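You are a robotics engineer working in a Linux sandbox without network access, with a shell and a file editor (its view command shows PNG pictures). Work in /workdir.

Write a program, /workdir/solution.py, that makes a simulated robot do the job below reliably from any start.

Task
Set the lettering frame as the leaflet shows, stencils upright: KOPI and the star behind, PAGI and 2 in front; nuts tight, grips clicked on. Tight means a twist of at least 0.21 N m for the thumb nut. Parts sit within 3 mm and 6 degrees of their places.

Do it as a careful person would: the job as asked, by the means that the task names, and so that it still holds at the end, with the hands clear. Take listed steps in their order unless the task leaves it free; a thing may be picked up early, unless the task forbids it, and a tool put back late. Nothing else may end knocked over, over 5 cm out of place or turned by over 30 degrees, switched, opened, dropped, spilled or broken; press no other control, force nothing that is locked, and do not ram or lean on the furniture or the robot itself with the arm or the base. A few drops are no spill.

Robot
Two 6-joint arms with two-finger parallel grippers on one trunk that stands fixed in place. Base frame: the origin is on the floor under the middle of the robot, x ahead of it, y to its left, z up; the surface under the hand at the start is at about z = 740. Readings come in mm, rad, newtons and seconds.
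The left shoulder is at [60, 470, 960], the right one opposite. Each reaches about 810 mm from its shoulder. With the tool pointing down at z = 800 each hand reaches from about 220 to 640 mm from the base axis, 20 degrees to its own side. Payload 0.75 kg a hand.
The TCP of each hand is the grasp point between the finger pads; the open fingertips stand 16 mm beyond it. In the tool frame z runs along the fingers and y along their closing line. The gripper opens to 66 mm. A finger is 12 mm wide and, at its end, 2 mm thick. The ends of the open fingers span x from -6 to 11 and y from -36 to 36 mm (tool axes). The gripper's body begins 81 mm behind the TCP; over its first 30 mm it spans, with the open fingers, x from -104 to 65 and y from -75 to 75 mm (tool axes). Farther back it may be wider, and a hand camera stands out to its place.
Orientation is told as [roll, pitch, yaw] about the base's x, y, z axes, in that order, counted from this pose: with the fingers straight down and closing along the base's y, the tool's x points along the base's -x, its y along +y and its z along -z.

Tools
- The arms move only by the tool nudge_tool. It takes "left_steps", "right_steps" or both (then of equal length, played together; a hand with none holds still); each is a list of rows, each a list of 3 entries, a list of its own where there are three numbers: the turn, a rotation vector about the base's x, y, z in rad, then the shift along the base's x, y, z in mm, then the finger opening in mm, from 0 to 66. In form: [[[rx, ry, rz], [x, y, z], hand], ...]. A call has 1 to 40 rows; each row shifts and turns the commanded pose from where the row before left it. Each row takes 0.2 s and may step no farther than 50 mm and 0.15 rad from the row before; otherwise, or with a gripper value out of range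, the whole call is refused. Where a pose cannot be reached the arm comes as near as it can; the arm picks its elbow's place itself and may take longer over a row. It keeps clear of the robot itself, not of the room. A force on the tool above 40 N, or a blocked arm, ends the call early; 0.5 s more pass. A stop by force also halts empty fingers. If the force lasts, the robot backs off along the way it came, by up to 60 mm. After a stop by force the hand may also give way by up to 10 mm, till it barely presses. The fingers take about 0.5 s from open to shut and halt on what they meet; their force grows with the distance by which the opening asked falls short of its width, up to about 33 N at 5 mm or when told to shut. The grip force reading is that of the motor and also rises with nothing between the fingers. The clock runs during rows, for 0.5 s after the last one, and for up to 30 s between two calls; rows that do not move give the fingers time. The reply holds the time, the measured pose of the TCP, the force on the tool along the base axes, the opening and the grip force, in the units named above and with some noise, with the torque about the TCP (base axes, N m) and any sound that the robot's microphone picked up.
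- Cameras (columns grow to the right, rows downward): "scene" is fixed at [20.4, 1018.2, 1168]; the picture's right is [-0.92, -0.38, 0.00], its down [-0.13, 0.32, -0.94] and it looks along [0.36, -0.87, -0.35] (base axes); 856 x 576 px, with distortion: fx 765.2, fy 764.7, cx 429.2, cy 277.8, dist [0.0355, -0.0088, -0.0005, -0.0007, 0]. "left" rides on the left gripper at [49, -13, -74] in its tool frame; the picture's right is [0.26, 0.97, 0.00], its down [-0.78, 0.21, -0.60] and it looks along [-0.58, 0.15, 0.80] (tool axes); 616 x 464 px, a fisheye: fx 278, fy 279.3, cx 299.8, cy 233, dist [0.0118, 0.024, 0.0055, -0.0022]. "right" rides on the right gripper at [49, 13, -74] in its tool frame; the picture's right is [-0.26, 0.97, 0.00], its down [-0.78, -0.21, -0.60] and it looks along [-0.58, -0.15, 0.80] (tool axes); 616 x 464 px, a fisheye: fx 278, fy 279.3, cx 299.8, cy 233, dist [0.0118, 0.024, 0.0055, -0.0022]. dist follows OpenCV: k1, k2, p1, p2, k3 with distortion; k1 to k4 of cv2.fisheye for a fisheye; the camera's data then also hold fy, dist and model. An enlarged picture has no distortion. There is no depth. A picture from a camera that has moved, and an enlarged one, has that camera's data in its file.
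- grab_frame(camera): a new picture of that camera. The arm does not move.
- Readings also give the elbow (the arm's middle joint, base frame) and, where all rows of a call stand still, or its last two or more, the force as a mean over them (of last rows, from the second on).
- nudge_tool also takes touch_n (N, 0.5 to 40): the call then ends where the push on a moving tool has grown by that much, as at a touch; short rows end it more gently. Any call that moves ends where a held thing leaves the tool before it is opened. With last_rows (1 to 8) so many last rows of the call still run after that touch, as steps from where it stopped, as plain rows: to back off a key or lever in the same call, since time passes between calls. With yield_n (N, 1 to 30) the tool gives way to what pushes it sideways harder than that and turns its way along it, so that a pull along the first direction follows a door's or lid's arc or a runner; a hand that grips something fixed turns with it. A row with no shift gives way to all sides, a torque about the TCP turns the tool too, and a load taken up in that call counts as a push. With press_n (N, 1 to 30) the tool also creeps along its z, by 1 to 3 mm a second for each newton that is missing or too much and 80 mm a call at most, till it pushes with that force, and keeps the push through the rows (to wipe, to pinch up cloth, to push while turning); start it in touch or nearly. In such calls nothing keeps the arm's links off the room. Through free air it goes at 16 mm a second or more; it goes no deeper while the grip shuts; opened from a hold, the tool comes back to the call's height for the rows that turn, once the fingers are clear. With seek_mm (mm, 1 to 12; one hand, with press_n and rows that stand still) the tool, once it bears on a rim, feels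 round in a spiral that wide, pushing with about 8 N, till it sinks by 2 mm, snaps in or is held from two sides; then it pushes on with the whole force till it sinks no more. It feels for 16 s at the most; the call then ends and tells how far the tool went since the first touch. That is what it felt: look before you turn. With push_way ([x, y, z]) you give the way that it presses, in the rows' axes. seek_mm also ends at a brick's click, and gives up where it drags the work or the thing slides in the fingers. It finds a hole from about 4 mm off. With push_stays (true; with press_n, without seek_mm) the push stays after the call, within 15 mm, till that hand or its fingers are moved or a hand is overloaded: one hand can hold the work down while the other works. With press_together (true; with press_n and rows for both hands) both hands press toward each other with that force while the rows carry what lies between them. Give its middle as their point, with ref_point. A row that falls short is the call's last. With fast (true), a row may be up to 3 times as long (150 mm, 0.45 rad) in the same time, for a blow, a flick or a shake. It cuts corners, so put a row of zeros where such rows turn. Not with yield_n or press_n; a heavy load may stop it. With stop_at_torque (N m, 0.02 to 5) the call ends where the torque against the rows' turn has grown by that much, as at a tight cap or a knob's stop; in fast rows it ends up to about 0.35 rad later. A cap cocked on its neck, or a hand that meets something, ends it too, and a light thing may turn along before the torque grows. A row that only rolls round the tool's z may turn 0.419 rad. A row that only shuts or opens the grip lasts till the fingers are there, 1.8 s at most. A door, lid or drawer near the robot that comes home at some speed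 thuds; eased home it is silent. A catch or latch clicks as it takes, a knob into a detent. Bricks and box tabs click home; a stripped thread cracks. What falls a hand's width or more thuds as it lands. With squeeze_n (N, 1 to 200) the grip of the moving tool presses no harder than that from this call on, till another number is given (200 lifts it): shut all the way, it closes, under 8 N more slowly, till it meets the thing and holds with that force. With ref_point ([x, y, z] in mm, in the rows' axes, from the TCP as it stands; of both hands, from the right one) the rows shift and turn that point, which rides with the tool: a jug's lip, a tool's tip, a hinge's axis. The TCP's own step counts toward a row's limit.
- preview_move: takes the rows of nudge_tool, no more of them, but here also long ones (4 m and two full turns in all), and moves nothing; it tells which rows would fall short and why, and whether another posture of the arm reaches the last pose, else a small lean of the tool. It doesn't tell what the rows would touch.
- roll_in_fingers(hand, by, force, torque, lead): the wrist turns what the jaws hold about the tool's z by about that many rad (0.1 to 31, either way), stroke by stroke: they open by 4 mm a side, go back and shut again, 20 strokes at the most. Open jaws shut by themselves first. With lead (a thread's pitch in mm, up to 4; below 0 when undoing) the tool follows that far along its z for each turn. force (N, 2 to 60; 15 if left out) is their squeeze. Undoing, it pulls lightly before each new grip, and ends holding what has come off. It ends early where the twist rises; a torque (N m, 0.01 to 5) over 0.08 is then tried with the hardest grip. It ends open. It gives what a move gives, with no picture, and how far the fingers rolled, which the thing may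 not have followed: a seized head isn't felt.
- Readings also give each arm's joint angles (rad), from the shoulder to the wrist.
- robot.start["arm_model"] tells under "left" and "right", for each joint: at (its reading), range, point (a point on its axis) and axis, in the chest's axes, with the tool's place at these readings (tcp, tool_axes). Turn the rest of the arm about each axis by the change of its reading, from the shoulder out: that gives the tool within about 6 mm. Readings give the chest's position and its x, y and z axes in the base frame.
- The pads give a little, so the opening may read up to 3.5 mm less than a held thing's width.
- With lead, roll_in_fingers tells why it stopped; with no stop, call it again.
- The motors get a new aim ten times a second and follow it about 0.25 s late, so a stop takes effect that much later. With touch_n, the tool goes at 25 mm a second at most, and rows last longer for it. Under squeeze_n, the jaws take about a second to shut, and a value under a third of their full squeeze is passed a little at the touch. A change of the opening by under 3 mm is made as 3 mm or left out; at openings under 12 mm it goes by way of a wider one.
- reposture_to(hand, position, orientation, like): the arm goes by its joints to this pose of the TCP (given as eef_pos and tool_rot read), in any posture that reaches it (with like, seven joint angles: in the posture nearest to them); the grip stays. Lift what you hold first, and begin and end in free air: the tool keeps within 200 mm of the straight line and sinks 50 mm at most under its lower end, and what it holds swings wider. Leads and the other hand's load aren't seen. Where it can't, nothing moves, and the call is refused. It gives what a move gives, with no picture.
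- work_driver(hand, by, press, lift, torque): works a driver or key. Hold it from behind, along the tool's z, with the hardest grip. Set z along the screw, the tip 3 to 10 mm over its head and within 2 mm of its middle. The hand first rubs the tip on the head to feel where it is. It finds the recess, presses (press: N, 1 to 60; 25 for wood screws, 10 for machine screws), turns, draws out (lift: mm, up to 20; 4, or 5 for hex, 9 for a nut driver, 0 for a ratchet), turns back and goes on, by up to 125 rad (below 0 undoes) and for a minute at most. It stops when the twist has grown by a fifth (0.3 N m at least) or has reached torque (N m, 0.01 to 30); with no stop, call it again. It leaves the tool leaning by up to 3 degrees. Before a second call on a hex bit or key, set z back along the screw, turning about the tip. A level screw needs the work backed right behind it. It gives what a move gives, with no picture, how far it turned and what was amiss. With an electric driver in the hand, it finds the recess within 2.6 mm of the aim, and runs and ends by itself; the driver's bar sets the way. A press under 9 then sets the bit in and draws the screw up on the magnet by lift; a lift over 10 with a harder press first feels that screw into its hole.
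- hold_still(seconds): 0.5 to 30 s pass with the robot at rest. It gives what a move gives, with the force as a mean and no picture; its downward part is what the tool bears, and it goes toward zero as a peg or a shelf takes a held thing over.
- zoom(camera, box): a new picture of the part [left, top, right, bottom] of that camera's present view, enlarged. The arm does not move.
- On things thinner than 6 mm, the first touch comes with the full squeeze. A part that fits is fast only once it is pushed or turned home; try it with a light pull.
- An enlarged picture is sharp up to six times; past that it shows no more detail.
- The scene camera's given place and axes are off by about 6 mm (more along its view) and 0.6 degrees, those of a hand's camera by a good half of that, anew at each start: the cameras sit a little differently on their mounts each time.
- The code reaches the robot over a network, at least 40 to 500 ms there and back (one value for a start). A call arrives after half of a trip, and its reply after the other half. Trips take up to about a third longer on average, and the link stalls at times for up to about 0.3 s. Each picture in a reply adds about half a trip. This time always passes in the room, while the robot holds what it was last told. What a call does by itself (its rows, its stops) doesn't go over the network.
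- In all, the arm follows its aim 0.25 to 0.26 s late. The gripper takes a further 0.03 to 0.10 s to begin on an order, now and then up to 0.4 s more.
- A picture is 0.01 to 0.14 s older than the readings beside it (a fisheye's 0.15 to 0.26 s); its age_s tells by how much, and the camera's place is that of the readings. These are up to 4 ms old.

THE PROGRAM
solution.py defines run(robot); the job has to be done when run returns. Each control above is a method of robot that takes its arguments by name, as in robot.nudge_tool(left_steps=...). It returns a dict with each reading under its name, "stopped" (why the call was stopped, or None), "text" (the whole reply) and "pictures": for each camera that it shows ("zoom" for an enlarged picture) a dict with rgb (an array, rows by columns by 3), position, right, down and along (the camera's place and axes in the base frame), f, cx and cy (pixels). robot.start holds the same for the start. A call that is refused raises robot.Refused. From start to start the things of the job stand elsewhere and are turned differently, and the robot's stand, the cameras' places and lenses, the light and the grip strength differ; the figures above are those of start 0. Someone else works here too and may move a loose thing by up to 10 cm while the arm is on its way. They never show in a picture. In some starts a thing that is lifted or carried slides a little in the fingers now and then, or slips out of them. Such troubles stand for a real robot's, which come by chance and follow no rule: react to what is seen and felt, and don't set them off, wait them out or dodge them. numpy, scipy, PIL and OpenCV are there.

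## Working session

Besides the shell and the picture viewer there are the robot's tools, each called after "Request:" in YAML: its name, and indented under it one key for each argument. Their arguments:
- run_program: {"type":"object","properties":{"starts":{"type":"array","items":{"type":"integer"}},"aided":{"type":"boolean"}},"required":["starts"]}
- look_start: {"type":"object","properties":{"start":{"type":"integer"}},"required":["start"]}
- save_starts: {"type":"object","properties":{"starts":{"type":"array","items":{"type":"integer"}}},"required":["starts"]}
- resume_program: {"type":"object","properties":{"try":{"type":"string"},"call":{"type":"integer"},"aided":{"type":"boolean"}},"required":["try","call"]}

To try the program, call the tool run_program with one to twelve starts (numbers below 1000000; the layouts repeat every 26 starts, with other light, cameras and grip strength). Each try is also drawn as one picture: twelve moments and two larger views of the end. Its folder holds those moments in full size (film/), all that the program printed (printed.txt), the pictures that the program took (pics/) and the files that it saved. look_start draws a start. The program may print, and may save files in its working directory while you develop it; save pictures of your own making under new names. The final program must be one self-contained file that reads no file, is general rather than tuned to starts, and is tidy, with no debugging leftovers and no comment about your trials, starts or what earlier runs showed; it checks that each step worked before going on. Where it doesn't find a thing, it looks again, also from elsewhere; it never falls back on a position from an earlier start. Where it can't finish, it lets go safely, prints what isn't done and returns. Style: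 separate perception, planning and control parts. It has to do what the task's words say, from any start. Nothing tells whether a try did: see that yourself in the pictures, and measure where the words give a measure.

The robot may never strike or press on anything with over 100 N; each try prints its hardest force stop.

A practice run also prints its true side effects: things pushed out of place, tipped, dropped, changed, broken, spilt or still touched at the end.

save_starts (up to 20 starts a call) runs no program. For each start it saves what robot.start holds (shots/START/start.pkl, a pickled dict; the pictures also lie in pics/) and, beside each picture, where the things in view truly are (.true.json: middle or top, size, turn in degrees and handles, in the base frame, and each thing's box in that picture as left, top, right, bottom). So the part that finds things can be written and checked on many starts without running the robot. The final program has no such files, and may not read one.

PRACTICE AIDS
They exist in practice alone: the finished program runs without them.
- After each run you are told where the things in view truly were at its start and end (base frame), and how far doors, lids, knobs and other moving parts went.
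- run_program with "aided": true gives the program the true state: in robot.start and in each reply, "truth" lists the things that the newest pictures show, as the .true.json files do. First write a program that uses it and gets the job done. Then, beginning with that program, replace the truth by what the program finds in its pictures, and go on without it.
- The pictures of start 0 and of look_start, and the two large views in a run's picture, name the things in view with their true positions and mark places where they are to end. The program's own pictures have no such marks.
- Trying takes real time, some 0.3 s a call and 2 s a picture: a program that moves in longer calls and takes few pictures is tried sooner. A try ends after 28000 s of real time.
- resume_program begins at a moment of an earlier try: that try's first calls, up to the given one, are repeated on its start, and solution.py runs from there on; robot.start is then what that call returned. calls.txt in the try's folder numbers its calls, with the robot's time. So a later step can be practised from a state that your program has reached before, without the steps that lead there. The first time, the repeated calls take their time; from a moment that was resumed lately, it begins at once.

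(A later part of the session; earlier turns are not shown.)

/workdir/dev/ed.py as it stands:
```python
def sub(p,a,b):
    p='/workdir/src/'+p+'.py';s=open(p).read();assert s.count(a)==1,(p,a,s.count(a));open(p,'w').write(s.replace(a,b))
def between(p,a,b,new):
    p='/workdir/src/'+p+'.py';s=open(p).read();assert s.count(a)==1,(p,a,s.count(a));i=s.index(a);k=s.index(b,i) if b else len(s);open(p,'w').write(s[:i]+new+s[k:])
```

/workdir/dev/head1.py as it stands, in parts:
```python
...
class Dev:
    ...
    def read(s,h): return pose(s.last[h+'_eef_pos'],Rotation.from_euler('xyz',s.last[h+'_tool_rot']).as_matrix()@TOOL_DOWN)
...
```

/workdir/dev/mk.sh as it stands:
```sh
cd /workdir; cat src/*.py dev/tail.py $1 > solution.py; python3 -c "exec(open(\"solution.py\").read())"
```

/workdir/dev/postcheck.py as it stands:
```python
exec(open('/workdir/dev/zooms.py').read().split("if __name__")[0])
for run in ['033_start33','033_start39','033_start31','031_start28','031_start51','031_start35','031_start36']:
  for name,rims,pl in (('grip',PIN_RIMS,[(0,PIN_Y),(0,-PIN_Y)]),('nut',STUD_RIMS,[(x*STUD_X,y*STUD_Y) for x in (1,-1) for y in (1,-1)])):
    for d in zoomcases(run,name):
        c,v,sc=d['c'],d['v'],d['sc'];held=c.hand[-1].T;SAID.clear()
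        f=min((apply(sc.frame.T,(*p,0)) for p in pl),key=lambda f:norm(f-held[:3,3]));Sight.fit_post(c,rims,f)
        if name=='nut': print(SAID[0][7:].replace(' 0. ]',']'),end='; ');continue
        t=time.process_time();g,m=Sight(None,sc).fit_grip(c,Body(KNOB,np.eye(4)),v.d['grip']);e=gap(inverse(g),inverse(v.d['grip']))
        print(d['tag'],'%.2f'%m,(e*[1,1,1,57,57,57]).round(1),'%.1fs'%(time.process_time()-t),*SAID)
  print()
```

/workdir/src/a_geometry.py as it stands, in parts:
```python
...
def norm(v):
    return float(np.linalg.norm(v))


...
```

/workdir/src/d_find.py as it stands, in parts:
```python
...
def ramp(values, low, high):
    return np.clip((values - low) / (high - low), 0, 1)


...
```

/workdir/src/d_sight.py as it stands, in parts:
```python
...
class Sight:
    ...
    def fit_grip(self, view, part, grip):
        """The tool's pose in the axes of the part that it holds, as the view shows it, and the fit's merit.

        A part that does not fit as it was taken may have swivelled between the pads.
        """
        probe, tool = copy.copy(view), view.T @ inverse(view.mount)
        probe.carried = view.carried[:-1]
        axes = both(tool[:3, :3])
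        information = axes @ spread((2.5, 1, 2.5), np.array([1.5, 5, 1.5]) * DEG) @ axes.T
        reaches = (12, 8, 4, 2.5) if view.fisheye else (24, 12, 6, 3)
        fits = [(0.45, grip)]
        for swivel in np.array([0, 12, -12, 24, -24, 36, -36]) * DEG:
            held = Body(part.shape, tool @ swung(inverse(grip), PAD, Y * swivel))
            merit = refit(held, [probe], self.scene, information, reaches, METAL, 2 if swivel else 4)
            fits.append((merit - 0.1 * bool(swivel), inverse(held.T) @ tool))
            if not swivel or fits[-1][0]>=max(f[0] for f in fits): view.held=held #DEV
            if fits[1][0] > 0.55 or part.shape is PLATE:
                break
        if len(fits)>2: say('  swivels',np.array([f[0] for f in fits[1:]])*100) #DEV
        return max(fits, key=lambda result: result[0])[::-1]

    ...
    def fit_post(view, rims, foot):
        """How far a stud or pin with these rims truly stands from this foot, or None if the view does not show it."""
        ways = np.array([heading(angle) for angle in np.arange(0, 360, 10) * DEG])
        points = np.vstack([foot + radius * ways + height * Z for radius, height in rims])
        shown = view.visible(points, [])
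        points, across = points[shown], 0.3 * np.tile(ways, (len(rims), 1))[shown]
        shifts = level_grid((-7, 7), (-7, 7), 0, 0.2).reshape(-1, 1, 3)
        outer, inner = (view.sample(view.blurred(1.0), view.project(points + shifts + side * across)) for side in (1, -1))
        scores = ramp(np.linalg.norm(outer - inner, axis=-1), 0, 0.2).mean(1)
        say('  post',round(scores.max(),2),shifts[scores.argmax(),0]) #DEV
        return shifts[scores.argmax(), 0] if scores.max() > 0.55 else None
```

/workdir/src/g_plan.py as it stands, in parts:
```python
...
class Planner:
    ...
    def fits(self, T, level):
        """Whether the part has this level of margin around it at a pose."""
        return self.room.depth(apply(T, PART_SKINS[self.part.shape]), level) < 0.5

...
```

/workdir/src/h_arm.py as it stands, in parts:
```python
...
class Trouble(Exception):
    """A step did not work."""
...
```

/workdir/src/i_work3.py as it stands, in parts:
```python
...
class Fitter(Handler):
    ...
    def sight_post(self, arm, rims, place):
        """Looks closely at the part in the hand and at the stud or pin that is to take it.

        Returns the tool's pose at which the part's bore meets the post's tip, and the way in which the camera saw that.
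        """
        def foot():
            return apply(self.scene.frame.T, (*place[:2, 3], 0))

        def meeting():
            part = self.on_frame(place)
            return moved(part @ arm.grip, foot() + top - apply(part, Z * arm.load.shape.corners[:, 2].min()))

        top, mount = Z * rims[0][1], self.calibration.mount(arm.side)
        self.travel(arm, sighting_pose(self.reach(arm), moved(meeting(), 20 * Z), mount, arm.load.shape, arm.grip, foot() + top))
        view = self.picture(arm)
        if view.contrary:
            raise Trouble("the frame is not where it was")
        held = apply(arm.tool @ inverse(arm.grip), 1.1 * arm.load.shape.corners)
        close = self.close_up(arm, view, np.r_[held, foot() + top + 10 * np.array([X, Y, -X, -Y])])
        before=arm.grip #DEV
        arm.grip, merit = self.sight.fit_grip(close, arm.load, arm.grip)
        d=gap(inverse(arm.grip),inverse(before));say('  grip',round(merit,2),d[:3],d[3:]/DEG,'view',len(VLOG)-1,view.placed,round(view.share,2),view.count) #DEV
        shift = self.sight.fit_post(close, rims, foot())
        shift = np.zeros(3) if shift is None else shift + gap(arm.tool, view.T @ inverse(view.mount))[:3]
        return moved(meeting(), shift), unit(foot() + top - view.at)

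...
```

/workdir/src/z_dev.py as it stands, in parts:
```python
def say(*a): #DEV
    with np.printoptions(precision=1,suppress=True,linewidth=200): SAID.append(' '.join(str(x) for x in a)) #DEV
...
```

```bash
cd /workdir && python3 - <<'E'
exec(open('dev/ed.py').read())
sub('d_sight','''        scores = ramp(np.linalg.norm(outer - inner, axis=-1), 0, 0.2).mean(1)''','''        steps = np.linalg.norm(outer - inner, axis=-1)
        scores = (steps / (steps + 0.1)).mean(1)''')
sub('d_sight','0.3 * np.tile','0.2 * np.tile')
sub('d_sight','if scores.max() > 0.55 else','if scores.max() > 0.45 else')
sub('d_sight','''        fits = [(0.45, grip)]
''','''        fits = []
''')
sub('d_sight','if fits[1][0] > 0.55 or','if fits[0][0] > 0.5 or')
sub('d_sight','''        if len(fits)>2: say('  swivels',np.array([f[0] for f in fits[1:]])*100) #DEV
        return max(fits, key=lambda result: result[0])[::-1]''','''        if len(fits)>1: say('  swivels',np.array([f[0] for f in fits])*100) #DEV
        merit, seen = max(fits, key=lambda result: result[0])
        return (seen if merit > 0.42 else grip), merit''')
sub('i_work3','''        shift = self.sight.fit_post(close''','''        if merit < 0.3:
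            raise Trouble("the part does not sit in the fingers as it was taken")
        shift = self.sight.fit_post(close''')
E
python3 dev/postcheck.py | sed 's/  */ /g; s/\[.*\] .*s post/post/' | paste -sd' ' | fold -w 200; grep -h "^  grip" runs/03[13]*/said.txt | awk '{print $2}' | sort -n | head -24 | paste -sd' '
```

```text
33/167 0.55 post 0.59 [-2. 0.2 0. ] 33/174 0.65 post 0.55 [-1.6 -0.6 0. ] 33/178 0.29 post 0.37 [-4.4 -3. 0. ] swivels [27.7 28.9 1.6 15.6 4.6 10.4 2.2] 33/199 0.58 post 0.58 [-0.8 -0.4 0. ] 33/205 0.
62 post 0.59 [-0.4 -0.6 0. ] 0.6 [-0.6 -0.8 ]; 0.72 [-2. -0.4 ]; 0.71 [-1. 0.2 ]; 0.69 [-1. 0.4 ];  39/187 0.62 post 0.57 [-0.2 -1.4 0. ] 39/199 0.53 post 0.56 [ 0. -1.2 0. ] 0.62 [-0.6 0.4 ]; 0.7 [0.
 0.2]; 0.69 [-1.2 -1. ]; 0.69 [-1.2 0.6 ];  31/197 0.70 post 0.56 [-3.4 0.2 0. ] 31/210 0.69 post 0.58 [-1. -0.2 0. ] 0.7 [-4.4 -0.4 ]; 0.68 [-2. -1. 0.]; 0.6 [-2.8 -0.4 ]; 0.61 [-1.2 2.6 ];  28/109 0
.78 post 0.58 [-0.6 -0.2 0. ] 28/115 0.63 post 0.6 [-0.6 -1. 0. ] 0.68 [-0.4 0. ]; 0.71 [ 0.2 -0.2 ]; 0.68 [ 0.4 -0.4 ]; 0.68 [ 0.6 -0.6 ]; 0.69 [-0.6 -0.2 ];  51/201 0.72 post 0.55 [1. 0.2 0. ] 51/20
7 0.74 post 0.59 [-1.4 -0.6 0. ] 0.64 [-0.6 -0.2 ]; 0.65 [ 0.2 -0.8 ]; 0.69 [ 1.4 -0.2 ]; 0.67 [-0.2 0.2 ];  35/135 0.86 post 0.54 [-1.4 0.4 0. ] 35/145 0.72 post 0.55 [ 0.4 -0.8 0. ] 0.69 [0.2 0.2]; 
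0.71 [-1.6 -0.8 ]; 0.69 [0.2 0.6]; 0.7 [ 0.6 -0.8 ];  36/134 0.71 post 0.57 [ 0.2 -0.2 0. ] 36/139 0.73 post 0.59 [-0.2 -0.4 0. ] 0.64 [-0.4 0.2 ]; 0.73 [0. 0. 0.]; 0.71 [0.4 0. ]; 0.51 [-0.2 1.6 ]; 
0.16 0.17 0.18 0.22 0.26 0.35 0.35 0.45 0.45 0.48 0.48 0.5 0.5 0.5 0.53 0.53 0.54 0.54 0.55 0.55 0.55 0.55 0.56 0.56
```

```bash
cd /workdir && sed -e "s/if name=='nut': print.*/if name=='grip': continue/" dev/postcheck.py > dev/pc2.py && python3 dev/pc2.py | awk 'NF{printf "%s:%s ", $1,$2}'; sh dev/mk.sh dev/full.py
```

```text
33/95:0.00 33/111:0.02 33/117:0.00 33/123:0.00 39/111:0.00 39/127:0.02 39/134:0.00 39/145:0.08 31/121:0.00 31/144:0.02 31/150:0.02 31/156:0.00 28/67:0.00 28/71:-0.00 28/75:0.00 28/78:0.00 28/82:0.02 51/154:0.00 51/162:-0.00 51/166:0.00 51/170:0.00 35/92:0.00 35/96:0.02 35/100:0.00 35/107:0.00 36/69:0.00 36/80:-0.00 36/90:0.00 36/97:0.00 
```

Request:
run_program:
  starts: [56,72,63]

```text
start 56: the program ran to its end; ended at 2955 s after 1553 calls; force stops 0; side effects: none; picture: runs/034_start56/film.png
truly, at the start (base frame, mm): letter k stencil middle [613.0, -262.0, 760.0], turned -90.0 degrees; letter o stencil middle [447.0, -334.0, 760.0], turned -90.0 degrees; letter p stencil middle [696.0, -190.0, 760.0], turned -90.0 degrees; letter i stencil middle [530.0, -262.0, 760.0], turned -90.0 degrees; star stencil middle [701.0, -324.0, 760.0], turned -173.0 degrees; letter p stencil middle [447.0, -190.0, 760.0], turned -90.0 degrees; letter a stencil middle [530.0, -334.0, 760.0], turned -90.0 degrees; letter g stencil middle [696.0, -262.0, 760.0], turned -90.0 degrees; letter i stencil middle [613.0, -190.0, 760.0], turned -90.0 degrees; number two stencil middle [447.0, -262.0, 760.0], turned -90.0 degrees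; clamp plate middle [571.0, 385.0, 765.0], turned 0.0 degrees; thumb nut middle [395.0, 159.0, 751.0], turned 111.0 degrees; thumb nut middle [458.0, 252.0, 760.0], turned -100.0 degrees; thumb nut middle [439.0, 100.0, 760.0], turned -29.0 degrees; thumb nut middle [436.0, -53.0, 760.0], turned 84.0 degrees; lifting grip middle [477.0, 151.0, 765.0], turned -2.0 degrees
truly, at the end (base frame, mm): letter k stencil middle [619.0, 129.0, 766.0], turned -93.0 degrees; letter o stencil middle [615.0, 86.0, 766.0], turned -93.0 degrees; letter p stencil middle [541.0, 134.0, 766.0], turned -92.0 degrees; letter i stencil middle [611.0, -3.0, 766.0], turned 87.0 degrees; star stencil middle [609.0, -48.0, 766.0], turned -93.0 degrees; letter p stencil middle [613.0, 41.0, 766.0], turned -93.0 degrees; letter a stencil middle [538.0, 89.0, 766.0], turned -92.0 degrees; letter g stencil middle [536.0, 45.0, 766.0], turned -93.0 degrees; letter i stencil middle [534.0, 0.0, 766.0], turned -93.0 degrees; number two stencil middle [531.0, -44.0, 766.0], turned -93.0 degrees; clamp plate middle [575.0, 44.0, 779.0], turned -93.0 degrees; thumb nut middle [502.0, -86.0, 792.0], turned 115.0 degrees; thumb nut middle [515.0, 178.0, 792.0], turned -49.0 degrees; thumb nut middle [647.0, 172.0, 792.0], turned -47.0 degrees; thumb nut middle [634.0, -92.0, 792.0], turned 110.0 degrees; lifting grip middle [566.0, -129.0, 782.0], turned 147.0 degrees
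OK troubles 18 bugs 0 MB 956

start 72: the program ran to its end; ended at 2144 s after 1170 calls; force stops 0; side effects: none; picture: runs/034_start72/film.png
truly, at the start (base frame, mm): letter k stencil middle [513.0, -112.0, 760.0], turned -90.0 degrees; letter o stencil middle [347.0, -184.0, 760.0], turned -90.0 degrees; letter p stencil middle [614.0, -36.0, 760.0], turned -109.0 degrees; letter i stencil middle [430.0, -112.0, 760.0], turned -90.0 degrees; star stencil middle [608.0, -178.0, 760.0], turned 173.0 degrees; letter p stencil middle [347.0, -40.0, 760.0], turned -90.0 degrees; letter a stencil middle [415.0, -193.0, 760.0], turned 82.0 degrees; letter g stencil middle [596.0, -112.0, 760.0], turned -90.0 degrees; letter i stencil middle [509.0, -23.0, 760.0], turned -105.0 degrees; number two stencil middle [347.0, -112.0, 760.0], turned -90.0 degrees; clamp plate middle [471.0, 535.0, 765.0], turned 0.0 degrees; thumb nut middle [345.0, 149.0, 760.0], turned 107.0 degrees; thumb nut middle [291.0, 320.0, 754.0], turned -63.0 degrees; thumb nut middle [297.0, 266.0, 753.0], turned -175.0 degrees; thumb nut middle [339.0, 31.0, 760.0], turned 170.0 degrees; lifting grip middle [294.0, 401.0, 758.0], turned 140.0 degrees
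truly, at the end (base frame, mm): letter k stencil middle [533.0, 292.0, 766.0], turned -89.0 degrees; letter o stencil middle [534.0, 248.0, 766.0], turned -89.0 degrees; letter p stencil middle [455.0, 291.0, 766.0], turned -89.0 degrees; letter i stencil middle [534.0, 160.0, 766.0], turned -89.0 degrees; star stencil middle [534.0, 115.0, 766.0], turned -89.0 degrees; letter p stencil middle [533.0, 204.0, 766.0], turned -89.0 degrees; letter a stencil middle [455.0, 247.0, 766.0], turned -89.0 degrees; letter g stencil middle [456.0, 202.0, 766.0], turned -89.0 degrees; letter i stencil middle [457.0, 158.0, 766.0], turned -90.0 degrees; number two stencil middle [457.0, 114.0, 766.0], turned -88.0 degrees; clamp plate middle [495.0, 203.0, 779.0], turned 91.0 degrees; thumb nut middle [559.0, 336.0, 792.0], turned 75.0 degrees; thumb nut middle [431.0, 70.0, 792.0], turned 14.0 degrees; thumb nut middle [427.0, 334.0, 792.0], turned -167.0 degrees; thumb nut middle [563.0, 72.0, 792.0], turned 126.0 degrees; lifting grip middle [493.0, 375.0, 782.0], turned 37.0 degrees
OK troubles 1 bugs 0 MB 491

start 63: the program ran to its end; ended at 2065 s after 1027 calls; force stops 0; side effects: none; picture: runs/034_start63/film.png
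truly, at the start (base frame, mm): letter k stencil middle [513.0, -262.0, 760.0], turned -90.0 degrees; letter o stencil middle [347.0, -334.0, 760.0], turned -90.0 degrees; letter p stencil middle [596.0, -190.0, 760.0], turned -90.0 degrees; letter i stencil middle [430.0, -262.0, 760.0], turned -90.0 degrees; star stencil middle [590.0, -326.0, 760.0], turned 60.0 degrees; letter p stencil middle [347.0, -190.0, 760.0], turned -90.0 degrees; letter a stencil middle [430.0, -334.0, 760.0], turned -90.0 degrees; letter g stencil middle [596.0, -262.0, 760.0], turned -90.0 degrees; letter i stencil middle [513.0, -190.0, 760.0], turned -90.0 degrees; number two stencil middle [347.0, -262.0, 760.0], turned -90.0 degrees; clamp plate middle [471.0, 385.0, 765.0], turned 0.0 degrees; thumb nut middle [318.0, 188.0, 760.0], turned 167.0 degrees; thumb nut middle [323.0, -106.0, 760.0], turned -166.0 degrees; thumb nut middle [311.0, 30.0, 760.0], turned -60.0 degrees; thumb nut middle [286.0, 96.0, 754.0], turned -135.0 degrees; lifting grip middle [274.0, 252.0, 753.0], turned -164.0 degrees
truly, at the end (base frame, mm): letter k stencil middle [536.0, 148.0, 766.0], turned -92.0 degrees; letter o stencil middle [534.0, 104.0, 766.0], turned -92.0 degrees; letter p stencil middle [459.0, 151.0, 766.0], turned -92.0 degrees; letter i stencil middle [453.0, 18.0, 766.0], turned -92.0 degrees; star stencil middle [530.0, -30.0, 766.0], turned -92.0 degrees; letter p stencil middle [533.0, 60.0, 766.0], turned -92.0 degrees; letter a stencil middle [457.0, 107.0, 766.0], turned -92.0 degrees; letter g stencil middle [455.0, 62.0, 766.0], turned -92.0 degrees; letter i stencil middle [531.0, 15.0, 766.0], turned -92.0 degrees; number two stencil middle [453.0, -27.0,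 766.0], turned -92.0 degrees; clamp plate middle [494.0, 62.0, 779.0], turned 88.0 degrees; thumb nut middle [433.0, 195.0, 792.0], turned 169.0 degrees; thumb nut middle [555.0, -74.0, 792.0], turned 106.0 degrees; thumb nut middle [565.0, 190.0, 792.0], turned -86.0 degrees; thumb nut middle [424.0, -69.0, 792.0], turned 156.0 degrees; lifting grip middle [501.0, 233.0, 782.0], turned 156.0 degrees
OK troubles 2 bugs 0 MB 466
```

```bash
cd /workdir; cat > dev/sum.sh <<'E'
for d in "$@"; do echo == $d; grep -E "TROUBLE|TIGHTENED|heard|DONE|stopped|FELL|BLOCK|swivel" /workdir/runs/$d/said.txt | sed -e 's/TIGHTENED \([0-9.]*\) by \([-0-9]*\) slips \([0-9]\).*/T\1,\2,\3/; s/TROUBLE /!/; s/DONE.*/#/; s/the //g' | cut -c1-110 | paste -sd'|' | sed 's/  */ /g'; done
E
sh dev/sum.sh 034_start56 034_start72 034_start63; grep -h -B2 "^  pin" runs/034*/said.txt | grep -v "^--" | sed 's/  */ /g' | cut -c1-120
```

```text
== 034_start56
#|#|!set_stencil stencil was misread t 307.7|!set_stencil no grip reaches t 313.3|!set_stencil no grip reaches t 319.5|!set_stencil no grip reaches t 378.5|!set_stencil no grip reaches t 378.5|!set_stencil no grip reaches t 395.6|!set_stencil no grip reaches t 401.3|!set_stencil no grip reaches t 460.6|!set_stencil no grip reaches t 460.6|!set_stencil no grip reaches t 471.5|!set_stencil no grip reaches t 475.4|!set_stencil no grip reaches t 532.7|!set_stencil stencil was misread t 541.6|!set_stencil no grip reaches t 557.3|!set_stencil no grip reaches t 564.0|!set_stencil no grip reaches t 621.9|!set_stencil part is not where it was t 832.1| swivels [45.9 35.4 35.2 15.1 13. 12. 11.3]|#|!set_stencil stencil has not sunk into its pocket t 976.6| swivels [48.8 37.7 35.3 8.7 18.5 12.1 19.2]|#|#| FELL SHORT [ 1.6 -4.9 -0. -0. -0.3 38.7]| FELL SHORT [-4.5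 -1.4 0.1 0.1 -0. 36.7]|#| T0.33,263,1| T0.34,76,1| T0.33,215,1| T0.37,107,1| T0.34,5,1| T0.34,22,1| T0.50,5,1| T0.33,2,1| T0.36,5,1| T0.40,5,1| T0.41,1,1| T0.42,5,1|#| ['heard: snap'] t 2859.6| ['heard: snap'] t 2912.6|#|#
== 034_start72
#|#|#| stopped: stopped in row 6 (right hand): held thing left tool; commanded pose is now measured one|!set_stencil hand was stopped on its way t 338.0|#|#|#| T0.39,137,1| T0.33,98,1| T0.35,99,1| T0.34,122,1| T0.51,9,4| T0.36,42,1| T0.33,6,1| T0.33,2,1| T0.33,2,1| T0.38,6,1| T0.35,6,1| T0.34,1,1|#| ['heard: snap'] t 2073.6| ['heard: snap'] t 2136.6|#|#
== 034_start63
#|#|#|!set_stencil stencil has not sunk into its pocket t 355.3|#|!set_plate plate has not sunk onto stencils t 529.4|#|#| T0.34,120,1| T0.35,150,2| T0.36,144,2| T0.38,111,1| T0.33,2,1| T0.38,5,1| T0.35,2,1| T0.45,5,1|#| ['heard: snap'] t 1993.1| ['heard: snap'] t 2056.5|#|#
 grip 0.81 [-0.2 0.1 -0.3] [ 0.5 0. -0.6] view 237 True 0.86 99
 post 0.6 [0. 0. 0.]
 pin [0. 0.] [-0.5 0. 4.8] [-0.5 0.2 -3.3] [-1.1 0.2 -7. ] [-1.2 0.5 1.9]
 grip 0.79 [ 0.7 0.2 -1. ] [-0.2 -0.5 0. ] view 239 True 0.94 136
 post 0.49 [ 0.4 -0.8 0. ]
 pin [0. 0.] [0.3 0.1 7.1] [-0.4 1.1 -3.9] [-0.3 0.5 -9. ] [-6.3 9. 4.7]
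 grip 0.77 [ 0.3 0.3 -0. ] [-0.4 -1.3 -0.9] view 122 True 0.92 123
 post 0.55 [-0.2 0.2 0. ]
 pin [0. 0.] [0.6 0. 7.6] [-0. -0.1 -2.9] [-0.7 -0.1 -9.4] [-3.1 0.9 3.3]
 grip 0.67 [ 0.1 0.2 -1.6] [-0.4 -0.2 -0.4] view 127 True 0.8 105
 post 0.54 [ 0. -0.8 0. ]
 pin [0. 0.] [-0.2 -0.3 6. ] [-0.6 -0.4 -2.8] [-0.7 0.2 -6.5] [-2. -2.8 2.6]
 grip 0.78 [ 0.4 0.2 -0.6] [-0.3 0.7 1.6] view 134 True 0.71 55
 post 0.5 [-0.2 0.6 0. ]
 pin [0. 0.] [ 0.3 -0.7 7.5] [-1.3 0.1 -1.5] [-0.3 0.2 -7.2] [ 1.2 -0.3 3. ]
 grip 0.7 [ 0.7 0.3 -0.8] [ 0.2 1.7 -0.5] view 139 True 0.85 129
 post 0.56 [0.4 1.2 0. ]
 pin [0. 0.] [0.1 0.3 7.1] [ 3.2 -0.7 1.5] [ 3.4 -0.7 1.4] [ 3. -0.4 9.3]
 grip 0.69 [-0.1 0. 0. ] [ 0.1 -0.3 -0.2] view 140 True 0.93 138
 post 0.58 [0.2 0.8 0. ]
 pin [0. 0.] [-0.6 -0.4 6.5] [ 1.4 -1.8 0.8] [-1. -0.6 -8.3] [ 4.3 -3.6 2.8]
```

View /workdir/runs/034_start56/film.png

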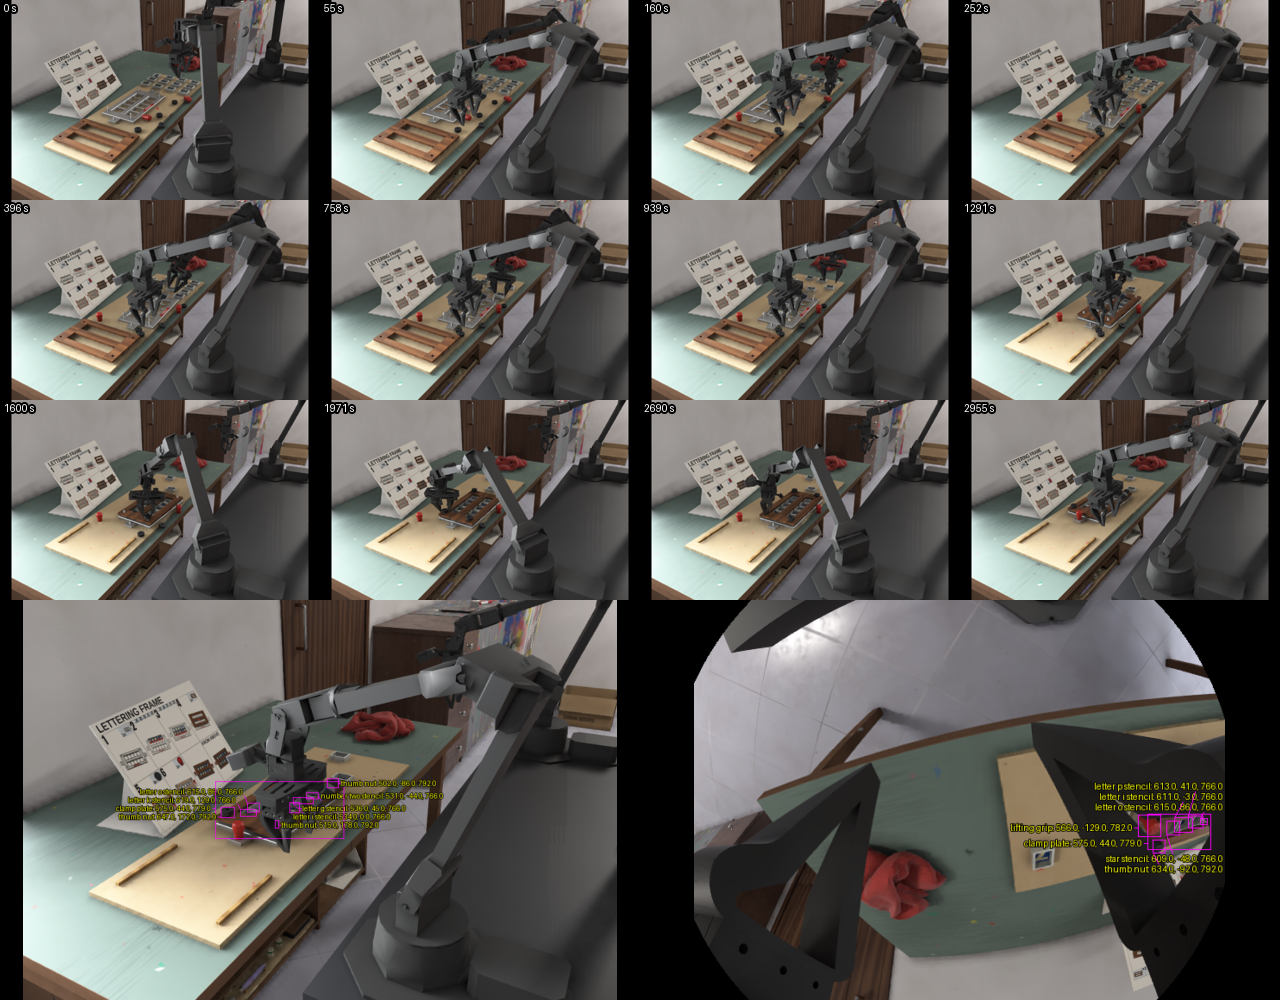

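```bash
cd /workdir && sed -n '1,/DONE the back row/p' runs/034_start56/said.txt | grep -vE "^  (miss|seen|grip|lies|\[|dragged)" | sed 's/  */ /g; s/hover miss.*//; s/skew 0 //' | cut -c1-330 | uniq | head -90; echo; grep -B5 -A8 "left the tool" runs/034_start72/said.txt | sed 's/  */ /g' | cut -c1-130; echo; sed -n '/DONE the front row/,/DONE the clamp/p' runs/034_start63/said.txt | sed 's/  */ /g' | cut -c1-130
```

```text
 found [('I', [533, -242, 760], 0), ('I', [616, -170, 760], 0), ('7', [616, -314, 760], 0), ('*', [704, -304, 760], 0), ('P', [450, -170, 760], 0), ('2', [450, -242, 760], 0), ('K', [616, -242, 760], 0), ('A', [533, -314, 760], 0), ('O', [450, -314, 760], 0), ('G', [699, -242, 760], 0), ('R', [533, -170, 760], 0), ('P', [699, -1
 found [('plate', [574, 405, 765], 0)] of ['plate']
 found [('grip', [399, -105, 760], 113), ('grip', [480, 171, 766], 79)] of ['grip', 'grip']
 found [('nut', [442, 120, 760], 0), ('nut', [439, -33, 760], 0), ('nut', [398, 179, 751], 21), ('nut', [461, 272, 760], 0)] of ['nut', 'nut', 'nut', 'nut']
DONE finding the frame and the parts
CHECKPOINT s1 t 57.7
shortfall 142.86440610373256
pick grip [479.7 170.9 766.4] left 27.5 [-3 42 0] cost 9.1 last True t 57.7
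 place [671. 277. 772.] [135 -39 0] 
pick nut [442. 119.9 760.1] left 27.5 [-51 0 0] cost 4.1 last True t 104.7
 place [434. 294. 760.1] [-75 -2 0] 
pick nut [439.1 -33. 760.1] right 27.5 [-73 -7 0] cost 4.5 last True t 126.4
 place [389. -40. 748.1] [ 0 -7 0] 
pick grip [ 398.5 -104.7 760.4] right 27.5 [19 8 0] cost 13.4 last False t 156.8
 place [ 456. -104. 765.3] [-30 -23 0] 
pick grip [ 456.5 -104.6 765.3] right 27.5 [-29 52 0] cost 8.6 last True t 178.9
 place [389. 20. 760.] [165 -30 0] 
 place [389. 20. 760.] [165 -31 0] 
 frame [4.5 4.5 0. 0. 0. 3.3]
DONE bringing the frame within reach
CHECKPOINT s2 t 238.9
pick * [ 704.3 -304. 760. ] right 52 [ 7 38 0] cost 9.8 last True t 238.9
 sign * [ 3.1 38.5] * [ 3.1 38.5 45.8]
 place [557.5 -2. 774. ] [94 38 -1] 
 seated * 0.85 [ 0.2 0.5 -0.2] [ 0.1 -0.2 -1.1] slide [-89. 4.4 3.5] view 33
pick I [ 532.9 -242. 760. ] right 52 [90 0 0] cost 12.4 last False t 269.4
 sign I [3.2 3.2] I [ 3.2 3.2 88.4]
 place [ 453. -110. 760.] [90 0 -1] 
pick I [ 454.4 -109.4 759.8] left 52 [-90 53 0] cost 8.6 last True t 297.1
 sign I [23.5 23.5] K [7.8 8.4 9.4]
TROUBLE set_stencil the stencil was misread t 307.7
TROUBLE set_stencil no grip reaches t 313.3
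TROUBLE set_stencil no grip reaches t 319.5
 found [('I', [617, -242, 760], 0)] of ['I']
TROUBLE set_stencil no grip reaches t 378.5
TROUBLE set_stencil no grip reaches t 395.6
TROUBLE set_stencil no grip reaches t 401.3
TROUBLE set_stencil no grip reaches t 460.6
TROUBLE set_stencil no grip reaches t 471.5
TROUBLE set_stencil no grip reaches t 475.4
TROUBLE set_stencil no grip reaches t 532.7
pick K [ 454.6 -108.7 759.7] right 52 [-90 0 0] cost 11.3 last False t 532.7
 sign K [189.5 150.2] I [ 2.9 2.9 91.2]
TROUBLE set_stencil the stencil was misread t 541.6
 found [('I', [617, -170, 760], 0), ('K', [617, -242, 760], 0)] of ['K', 'I']
TROUBLE set_stencil no grip reaches t 557.3
TROUBLE set_stencil no grip reaches t 564.0
TROUBLE set_stencil no grip reaches t 621.9
shortfall 139.15945905757349
pick I [ 454.7 -108.4 759.5] right 52 [-90 0 0] cost 13.2 last False t 621.9
 sign I [3. 3.] I [ 3. 3. 91.2]
 place [ 450. -110. 760.] [113 0 0] 
pick I [ 449.3 -111.1 759.9] left 52 [-68 45 0] cost 9.6 last True t 650.2
 sign I [1.7 1.7] I [ 1.7 1.7 41.3]
 place [557.9 43.1 768. ] [-86 44 0] 
 place [557.9 43.1 768. ] [-85 44 0] 
 place [557.9 43.1 768. ] [-86 45 1] 
 seated I 0.8 [ 0.1 -0.3 -0.5] [-0.6 0.7 -0.2] slide [-88.4 5.5 3.1] view 114
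pick P [ 450.3 -170.1 759.1] right 52 [-90 0 0] cost 12.2 last False t 683.2
 sign P [ 4.8 135.4] P [ 4.8 65.3 74.5]
 place [ 446. -106. 760.] [-90 -1 0] 
pick P [ 446.6 -104.7 759.7] left 52 [-90 45 0] cost 8.4 last True t 706.8
 sign P [ 2.4 45.4] P [ 2.4 13.6 24.7]
 place [554.3 87.5 771. ] [-86 49 0] 
 seated P 0.78 [ 0.1 -0. -0. ] [-0.3 0.8 -0.8] slide [-88.4 5.4 3.1] view 120
pick O [ 450.2 -314.1 759.5] right 52 [-90 0 1] cost 11.4 last False t 737.2
 sign O [4.8 4.8] O [ 4.8 4.8 28.7]
 place [ 446. -106. 760.] [-90 0 0] 
pick O [ 445.4 -105.7 759.7] left 52 [-90 45 0] cost 7.3 last True t 763.6
 sign O [3.3 3.3] O [3.3 3.3 4.4]
 place [552. 131.8 768. ] [-87 46 0] 
 seated O 0.75 [-0.2 0.9 0.2] [-0.4 1. -1.5] slide [-88.7 5.4 3.1] view 126
pick K [ 616.7 -241.7 759.9] right 40 [0 8 0] cost 21.0 last False t 793.5
 sign K [ 7.8 89.2] K [ 7.8 58.1 62.4]
 place [ 460. -135. 760.] [-44 8 1] 
pick K [ 461. -135. 759.9] left 40 [-45 45 0] cost 16.6 last False t 820.7
TROUBLE set_stencil the part is not where it was t 832.1
 found [('K', [457, -165, 760], 0)] of ['K']
pick K [ 457. -165.1 760. ] right 52 [45 0 0] cost 17.3 last False t 846.9
 sign K [ 7.4 97.4] K [ 7.4 60.4 68. ]
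 place [ 446. -106. 760.] [90 0 0] 
pick K [ 446.2 -105.3 759.8] left 52 [-90 45 0] cost 13.5 last False t 872.4
 sign K [ 4.9 28.5] K [ 4.9 15.8 18.2]
 swivels [45.9 35.4 35.2 15.1 13. 12. 11.3]
 place [652. 208. 760.] [-1 46 0] 
pick K [651.6 208.1 760. ] left 52 [-1 23 0] cost 5.0 last True t 905.4
 sign K [10. 48.7] K [10. 46.7 48.1]
 place [549.6 176.2 768. ] [-87 22 0] 
 seated K 0.83 [ 0.8 -0.7 -0.5] [-0.2 1.1 -0.4] slide [-88.5 5.1 3.1] view 142
DONE the back row

 seated I 0.87 [ 0.4 -0.5 -1.2] [ 0.2 -0.5 -0.6] slide [0.4 0.5 0.1] view 40
pick G [ 633.6 -103.7 760. ] right 40 [-175 -23 0] skew 0 cost 7.9 last False t 313.9
 seen 0.82 [ 0.1 -0. 0.1] view 41
 sign G [ 7. 51.2] G [ 7. 27.3 27.3]
 miss [-0.1 1.5 1.6] opening 39.2 grip force 28.7
 stopped: stopped in row 6 (right hand): the held thing left the tool; the commanded pose is now the measured one
TROUBLE set_stencil the hand was stopped on its way t 338.0
 found [('G', [545, -42, 760], 0)] of ['G']
pick G [545.4 -41.9 760. ] left 52 [101 -30 0] skew 0 cost 5.4 last True t 356.6
 [45] left NOT PLACED 1.0 29 1 [-0.2 -0. -0. ] [0. 0. 0.]
 seen 0.83 [1. 0.1 0.2] view 45
 sign G [11.6 46.2] G [11.6 26.2 26.2]
 miss [ 0.8 0.9 -0.8] opening 50.8 grip force 29.1
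 grip 0.83 [1.4 0.2 0.4] [-0.2 -0.7 0.5] view 46 True 0.99 113 [-0.3 -0.4 0.1]

DONE the front row
CHECKPOINT s4 t 500.2
pick plate [465.7 386.9 765.4] left 33 [ 0 -15 0] skew 0 cost 3.5 last True t 500.2
 seen 0.81 [ 0.3 -0.2 -0.1] view 61
 miss [-0.4 1.1 -0.5] opening 32.5 grip force 32.9
 grip 0.87 [-0.8 0.1 -0.2] [ 0.1 0. -0.1] view 62 True 0.98 55 [-0.1 -0.1 0. ]
 [63] left NOT PLACED 1.0 28 0 [-0.1 0. -0. ] [ 0. -0. -0.]
 grip 0.85 [ 0.5 -0.1 0.2] [-0. -0. 0.1] view 63 False 1.0 28 [-0.1 0. -0. ]
 hover [-0.6 0.6 -1. 0.2 0.2 -0.1]
 down1 [-0.9 1.2 14.7 -0.2 -0.4 -0. ] [ 0.8 -1.3 1.1]
 down2 [ 0.4 -0.5 2.9 -0.5 -0.5 -0. ] [-5.4 4.7 5.3]
 seated plate 0.93 [ 0.7 -0.6 3. ] [-1.4 0.2 0.1] slide [0.8 0.3 0. ] view 64
TROUBLE set_plate the plate has not sunk onto the stencils t 529.4
 [65] left NOT PLACED 0.9 52 1 [ 0.1 -0. 0.1] [ 0. -0.1 -0. ]
pick plate [497.6 61.7 782. ] left 33 [ 90 -24 0] skew 0 cost 3.5 last True t 536.8
 seen 0.88 [ 0. -0.6 -0.1] view 67
 miss [-1. 0.1 0.5] opening 32.5 grip force 32.4
 grip 0.9 [-1.7 0. 0.7] [-0.2 0.1 0.1] view 68 True 1.0 55 [-0.2 0. -0. ]
 [69] left NOT PLACED 1.0 29 0 [-0. 0. -0.] [ 0. -0. -0.]
 grip 0.89 [-0.2 -0.1 -0.1] [ 0. -0. -0.] view 69 False 1.0 29 [-0. 0. -0.]
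 hover [0.3 0.2 0.8 0.1 0.1 0.1]
 down1 [-0.9 1.2 13. -0. 0.3 -0. ] [-0.1 0.6 0.4]
 down2 [-0.8 1.3 1.1 -0.3 0.2 0.1] [-8.2 5.7 7.7]
 seated plate 0.9 [-0.4 0.6 0.3] [ 0. 0.2 -0.1] slide [ 0. 0.5 -0. ] view 70
DONE the clamp plate
```

```bash
cd /workdir && sed -n '1,/^def sighting_pose/p' src/g_plan.py
```

```text
# =====================================================================================
# Planning: grips and transfers
# =====================================================================================

PAD_CELLS = np.array([(x, 0, z) for x in np.arange(-0.6, 8, 2) for z in np.arange(1, 16, 2)])
FINGER_ROOM = 8.0                    # the opening beyond a part's width that a plan makes sure of
HOP_COST = 3.0
SKEWS = np.array([12, -12, 24, -24]) * DEG       # how far off square the fingers may come down on a stencil
SKEW_ROOM = 20.0                     # how much wider that makes it, for each rad
SHORTFALL = 62.0                     # how far beyond an upright hand's reach a tilted one still sets a stencil well
LONGEST_PULL = 95                    # how far the frame can come toward the robot on its board
NUT_HOLD, NUT_OPENING = 2.7, 39.0    # where over its middle a nut is held, and the opening between two strokes


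class Handling:
    """The ways to hold one kind of part, and the ways to put it down for a new grip."""

    def __init__(self, faces, spins, rests, widest_tilt=180, lever_cost=0.01, care=1):
        """Each face: the tool's yaw, the width, the face's half length and span of z, and where to hold it.

        Care tells how much more an upright tool counts where the part is fitted.
        """
        rows, self.care = [], care
        for yaw, width, half, (low, high), alongs, heights in faces:
            for tilt, along, z in itertools.product(np.arange(-widest_tilt, widest_tilt, 7.5) * DEG, alongs, heights):
                axes, direction = tool_axes(yaw * DEG, tilt), heading(yaw * DEG)
                grip = pose(direction * along + Z * z - axes @ PAD, axes)
                pad = apply(grip, PAD_CELLS)
                area = 4 * np.sum((np.abs(pad @ direction) < half) & (pad[:, 2] > low) & (pad[:, 2] < high))
                if area > 35:
                    rows.append((grip, width, max(90 - area, 0) / 40 + lever_cost * abs(along), along == 0))
        self.grips, self.widths, self.costs, self.central = (np.array(column) for column in zip(*rows))
        self.spins = np.array([flat_pose(0, 0, 0, 2 * np.pi * k / spins) for k in range(spins)])
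        self.rests = [(turn(Z * 2 * np.pi * k / count) @ rotation, cost)
                      for rotation, count, cost in rests for k in range(count)]


HANDLING = {
    STENCIL: Handling([(yaw, 40, 26, (-6, 8), (0, 10, -10, 19, -19), (-4.5, 0, 3.5, 6)) for yaw in (0, 180)]
                      + [(yaw, 52, 20, (-6, 8), (0, 12, -12), (-4.5, 0, 3.5, 6)) for yaw in (90, 270)], 1,
                      [(np.eye(3), 16, 0), (turn(X * 90 * DEG), 8, 1), (turn(X * -90 * DEG), 8, 1)]),
    PLATE: Handling([(yaw, 33, 100, (-5, 5), (0, 20, -20, 40, -40), (1.5,)) for yaw in (90, 270)], 2, [], 53, 0.03),
    NUT: Handling([(0, 27.5, 5.7, (-2.6, 8), (0,), (NUT_HOLD,))], 8,
                  [(np.eye(3), 3, 0), (turn(Y * 90 * DEG), 12, 1)]
                  + [(turn(Y * tip * DEG), 12, tip / 40) for tip in (10, 20)]),
    KNOB: Handling([(0, 27.5, 6, (3, 16), (0,), (9,))], 24,
                   [(np.eye(3), 1, 0), (turn(Y * 83 * DEG), 12, 1), (turn(Y * np.pi), 1, 1)], care=6)}


def centred(grip, planned):
    """The grip once the closing fingers have centred the part and squared it to the pads, as in the plan."""
    pad = apply(grip, PAD)
    grip = swung(grip, pad, np.cross(grip[:3, 1], planned[:3, 1]))
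    return moved(grip, planned[:3, 1] * ((planned[:3, 3] - pad) @ planned[:3, 1]))


class Hop:
    """One pick and place: the arm, the grip and the tool's two poses; last if it ends at the goal.

    The closing fingers turn the part by the skew.
    """

    def __init__(self, part, side, grip, width, pick, skew, place, last, cost):
        self.part, self.side, self.grip, self.width = part, side, grip, width
        self.pick, self.skew, self.place, self.last, self.cost = pick, skew, place, last, cost

    @property
    def rest(self):
        """The part's pose at the end."""
        return self.place @ inverse(self.grip)

    @property
    def ground(self):
        return apply(self.rest, self.part.shape.corners)[:, 2].min()


class Planner:
    """Finds how a part gets to a goal: in one grip, or by way of the board with a new grip or the other arm."""

    def __init__(self, part, room, reaches):
        self.part, self.room, self.reaches, self.handling = part, room, reaches, HANDLING[part.shape]

    def tools(self, T):
        """The tool's poses, by spin and grip, on a part at this pose."""
        if self.part.shape is KNOB and abs(T[2, 2]) < 0.95:
            T = T @ flat_pose(0, 0, 0, np.arctan2(T[2, 1], T[2, 0]))
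        return (T @ self.handling.spins)[:, None] @ self.handling.grips

    @staticmethod
    def posture_costs(tools):
        """Upright tools are best; a camera that is tipped down sees less."""
        tilt, lean = np.arccos(np.clip(-tools[..., 2, 2], -1, 1)), np.arcsin(np.minimum(np.abs(tools[..., 2, 1]), 1))
        cost = (0.9 + 0.4 * (tools[..., 2, 0] < 0)) * (tilt / (45 * DEG)) ** 2 + 1.5 * (lean / (20 * DEG)) ** 2
        return np.where((tilt > 56 * DEG) | (lean > 24 * DEG), np.inf, cost)

    def room_costs(self, tools, widths):
        costs = np.zeros(len(tools))
        for width in np.unique(widths):
            side, under = self.room.margins(tools[widths == width], width + FINGER_ROOM)
            costs[widths == width] = (np.where(side > 0, np.interp(side, (1, 2, 4, 6), (1.5, 0.8, 0.25, 0)), np.inf)
                                      + 0.1 * np.maximum(4 - under, 0))
        return costs

    def costs(self, T, turns=(0,), rough=False, care=1, wider=0.0):
        """What each tool on a part at this pose costs, by arm, spin and grip.

        The hand must also be able to turn the part about the vertical by each of the turns.
        A rough cost takes no account of what stands nearby.
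        """
        tools = self.tools(T)
        posture = self.posture_costs(tools)
        spin, grip = np.nonzero(np.isfinite(posture))
        worst = np.zeros((len(self.reaches), len(grip)))
        for angle in turns:
            turned = swung(np.eye(4), T[:3, 3], Z * angle) @ tools[spin, grip]
            cost = np.array([reach.strain(turned) for reach in self.reaches])
            if not rough:
                open_to = np.isfinite(cost + worst).any(0)
                cost[:, open_to] += self.room_costs(turned[open_to], self.handling.widths[grip[open_to]] + wider)
            worst = np.maximum(worst, cost)
        costs = np.full((len(self.reaches),) + posture.shape, np.inf)
        costs[:, spin, grip] = worst + care * posture[spin, grip]
        return costs

    def stops(self, goal, count):
        """Poses on the board, at so many spots toward a goal, at which the part may be put down; with their costs."""
        shape, spots = self.part.shape, []
        for x, y, z, spare in self.room.free_spots(0.6 * shape.radius + 8, 90):
            way = norm((x, y) - self.part.at[:2]) + norm((x, y) - goal[:2])
            spots.append((way / 700 + max(25 - spare, 0) / 40, x, y, z))
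        stays_upright = shape is STENCIL and self.part.T[2, 2] > 0.5
        stops = [(pose((x, y, z - (shape.corners @ R[2]).min()), R), cost + extra)
                 for cost, x, y, z in sorted(spots)[:count] for R, extra in self.handling.rests
                 if not (stays_upright and extra)]
        return [(T, cost) for T, cost in stops if self.fits(T, 2)]

    def fits(self, T, level):
        """Whether the part has this level of margin around it at a pose."""
        return self.room.depth(apply(T, PART_SKINS[self.part.shape]), level) < 0.5

    def stores(self, bench):
        """Poses at which the part may stand till it is needed: on the board to the left, or else on the table before it."""
        on_board = [(T, cost) for T, cost in self.stops(apply(bench, (-170, 200, 0)), 8) if T[2, 2] > 0.999]
        height = TABLE_Z - BOARD_Z - self.part.shape.corners[:, 2].min()
        on_table = [bench @ pose((BOARD_X[0] - 20, y, height)) for y in range(-120, 241, 60)]
        return on_board + [(T, 1.5) for T in on_table if self.fits(T, 1)]

    def picks(self, shun):
        """The tools that may pick the part up, their costs by arm, and each spin's skew.

        Grips like those of the hops to shun cost more.
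        """
        T = self.part.T
        tools, costs = self.tools(T), self.costs(T)
        skews = np.zeros(len(tools))
        if self.part.shape is STENCIL and T[2, 2] > 0.98 and (costs + self.handling.costs).min() > 2:
            for skew in SKEWS:
                turned = T @ flat_pose(0, 0, 0, skew)
                cost = self.costs(turned, wider=SKEW_ROOM * abs(skew)) + np.where(self.handling.central, 4 * abs(skew), np.inf)
                tools, costs, skews = np.r_[tools, self.tools(turned)], np.hstack([costs, cost]), np.r_[skews, skew]
        for hop in shun:
            if norm(hop.pick[:3, 3] - self.part.at) < 60:
                costs[HANDS.index(hop.side)] += 1.5 * (np.abs(tools[..., :3, :3] - hop.pick[:3, :3]).max((-1, -2)) < 0.25)
        return tools, costs, skews

    def plan(self, goals, turns, shun, spots):
        """The first hop toward the cheapest of the goals, which are pairs of pose and cost; None if there is none.

        So many spots are considered for putting the part down on the way.
        """
        handling = self.handling
        tools, picks, skews = self.picks(shun)
        start = picks.min(1) + handling.costs + HOP_COST
        if not goals or not np.isfinite(start.min()):
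            return None
        places = [T for T, _ in goals]
        tables = [self.costs(T, turns, care=handling.care) + cost for T, cost in goals]
        ends = np.array([table.min(1) for table in tables])
        checked = set(range(len(goals)))
        if (start + ends).min() > HOP_COST + 2.5:
            stops = self.stops(goals[0][0][:3, 3], spots)
            places += [T for T, _ in stops]
            ends = np.concatenate([ends] + [self.costs(T, rough=True).min(1)[None] + cost / 2 for T, cost in stops])
        while True:
            # What is left to pay once the part lies at each place; nothing at a goal.
            left = np.where(np.arange(len(places)) < len(goals), 0, np.inf)
            for _ in range(3):
                onward = (ends + left[:, None, None]).min(0) + handling.costs + HOP_COST
                left[len(goals):] = (ends[len(goals):] + onward).min((1, 2), initial=np.inf)
            path, held = [], start
            while not path or path[-1][0] >= len(goals):
                total = held + ends + left[:, None, None]
                if not np.isfinite(total.min()) or len(path) > 4:
                    return None
                path.append((*np.unravel_index(total.argmin(), total.shape), total.min()))
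                held = ends[path[-1][0]] + handling.costs + HOP_COST
            unchecked = {step[0] for step in path} - checked
            if not unchecked:
                break
            for index in unchecked:
                ends[index] = self.costs(places[index]).min(1) + stops[index - len(goals)][1] / 2
            checked |= unchecked
        index, arm, grip, cost = path[0]
        table = tables[index] if index < len(goals) else self.costs(places[index])
        spin = picks[arm, :, grip].argmin()
        return Hop(self.part, HANDS[arm], handling.grips[grip], handling.widths[grip], tools[spin, grip], skews[spin],
                   self.tools(places[index])[table[arm, :, grip].argmin(), grip], index < len(goals), cost)


def easiest(reaches, room, tools, opening, onward=np.eye(4)):
    """The side and the best of these tool poses; None if none is free and within reach, also when moved onward."""
    costs = np.array([reach.strain(tools) + reach.strain(onward @ tools) for reach in reaches]) + Planner.posture_costs(tools)
    open_to = np.flatnonzero(np.isfinite(costs).any(0))
    if len(open_to):
        costs[:, open_to[room.margins(tools[open_to], opening)[0] < 1]] = np.inf
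    arm, index = np.unravel_index(costs.argmin(), costs.shape)
    return (reaches[arm].side, tools[index]) if np.isfinite(costs.min()) else None


def poking_tools(point):
    """Poses of the shut hand in which its lowest fingertip is at this point."""
    tips, tools = hand_skin(0)[0], []
    for yaw, tilt in itertools.product(np.arange(0, 360, 15) * DEG, np.arange(-45, 46, 7.5) * DEG):
        turned = tips @ tool_axes(yaw, tilt).T
        lowest = turned[turned[:, 2] < turned[:, 2].min() + 0.3]
        tools.append(pose(point - (lowest.min(0) + lowest.max(0)) / 2, tool_axes(yaw, tilt)))
    return np.array(tools)


def rail_tools(frame, height):
    """Poses of a hand that holds the middle of the frame's front rail, or of the plate's, at this height."""
    axes = [tool_axes(yaw * DEG, tilt * DEG) for yaw in (90, 270) for tilt in range(-40, 41, 5)]
    return frame @ np.array([pose(np.array([-75.5, 0, height]) - R @ PAD, R) for R in axes])


def needed_pull(frame, reaches):
    """How far the frame has to come toward the robot for its back row to be within easy reach."""
    pockets = [frame @ pose((ROW_X, k * PITCH, FRAME_TOP), TOOL_DOWN) for k in range(-2, 3)]

    def shortfall(pull):
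        return max(min(-reach.spare(moved(pocket, -pull * frame[:3, 0])) for reach in reaches) for pocket in pockets)

    say('shortfall',shortfall(0)) #DEV
    return next((pull for pull in range(0, LONGEST_PULL, 5) if shortfall(pull) < SHORTFALL + (0 if pull else 12)), LONGEST_PULL)


def swept_zone(frame, pull):
    """What has to be free to pull the frame so far: its way, the finger's, and a corner for handing stencils over."""
    spans = [((-97 - pull, 100), (-160, 160)), ((-30 - pull, 30), (-200, 200)),
             ((-120 - pull, 0), (-25, 25)), ((BOARD_X[0], 0), (-220, 0))]
    return Body(Shape([box(xs, ys, (0, 30), UNKNOWN) for xs, ys in spans], 200), frame)


def sighting_pose(reach, over, mount, load, grip, tip):
```

```bash
cd /workdir && python3 - <<'E'
import glob,re
n=0
for f in sorted(glob.glob('runs/0[23]*/said.txt')):
    L=open(f).read().split('\n')
    for i,s in enumerate(L):
        if s.startswith('  sign'):
            n+=1;v=[float(x) for x in re.findall(r'\d+\.\d*',s)]
            if v[0]>v[2]+0.05: print(f[5:17],s,[x for x in L[max(0,i-4):i] if x.startswith('pick')][-1][-62:-30],L[i-1][-8:],L[i+1][:30]*L[i+1].startswith('TR'))
print(n)
E
```

```text
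031_start51/   sign O [7.2 7.2] R [6.6 7.2 7.2] 760.7] left 52 [-58  45   1] ske  view 79 
033_start39/   sign A [66.5 84.2] R [10.9 39.6 42. ] 760. ] left 52 [ 90 -23   0] ske  view 74 TROUBLE set_stencil the stenci
034_start56/   sign I [23.5 23.5] K [7.8 8.4 9.4] 759.8] left 52 [-90  53   0] ske  view 37 TROUBLE set_stencil the stenci
034_start56/   sign K [189.5 150.2] I [ 2.9  2.9 91.2] .7] right 52 [-90   0   0] skew   view 89 TROUBLE set_stencil the stenci
238
```

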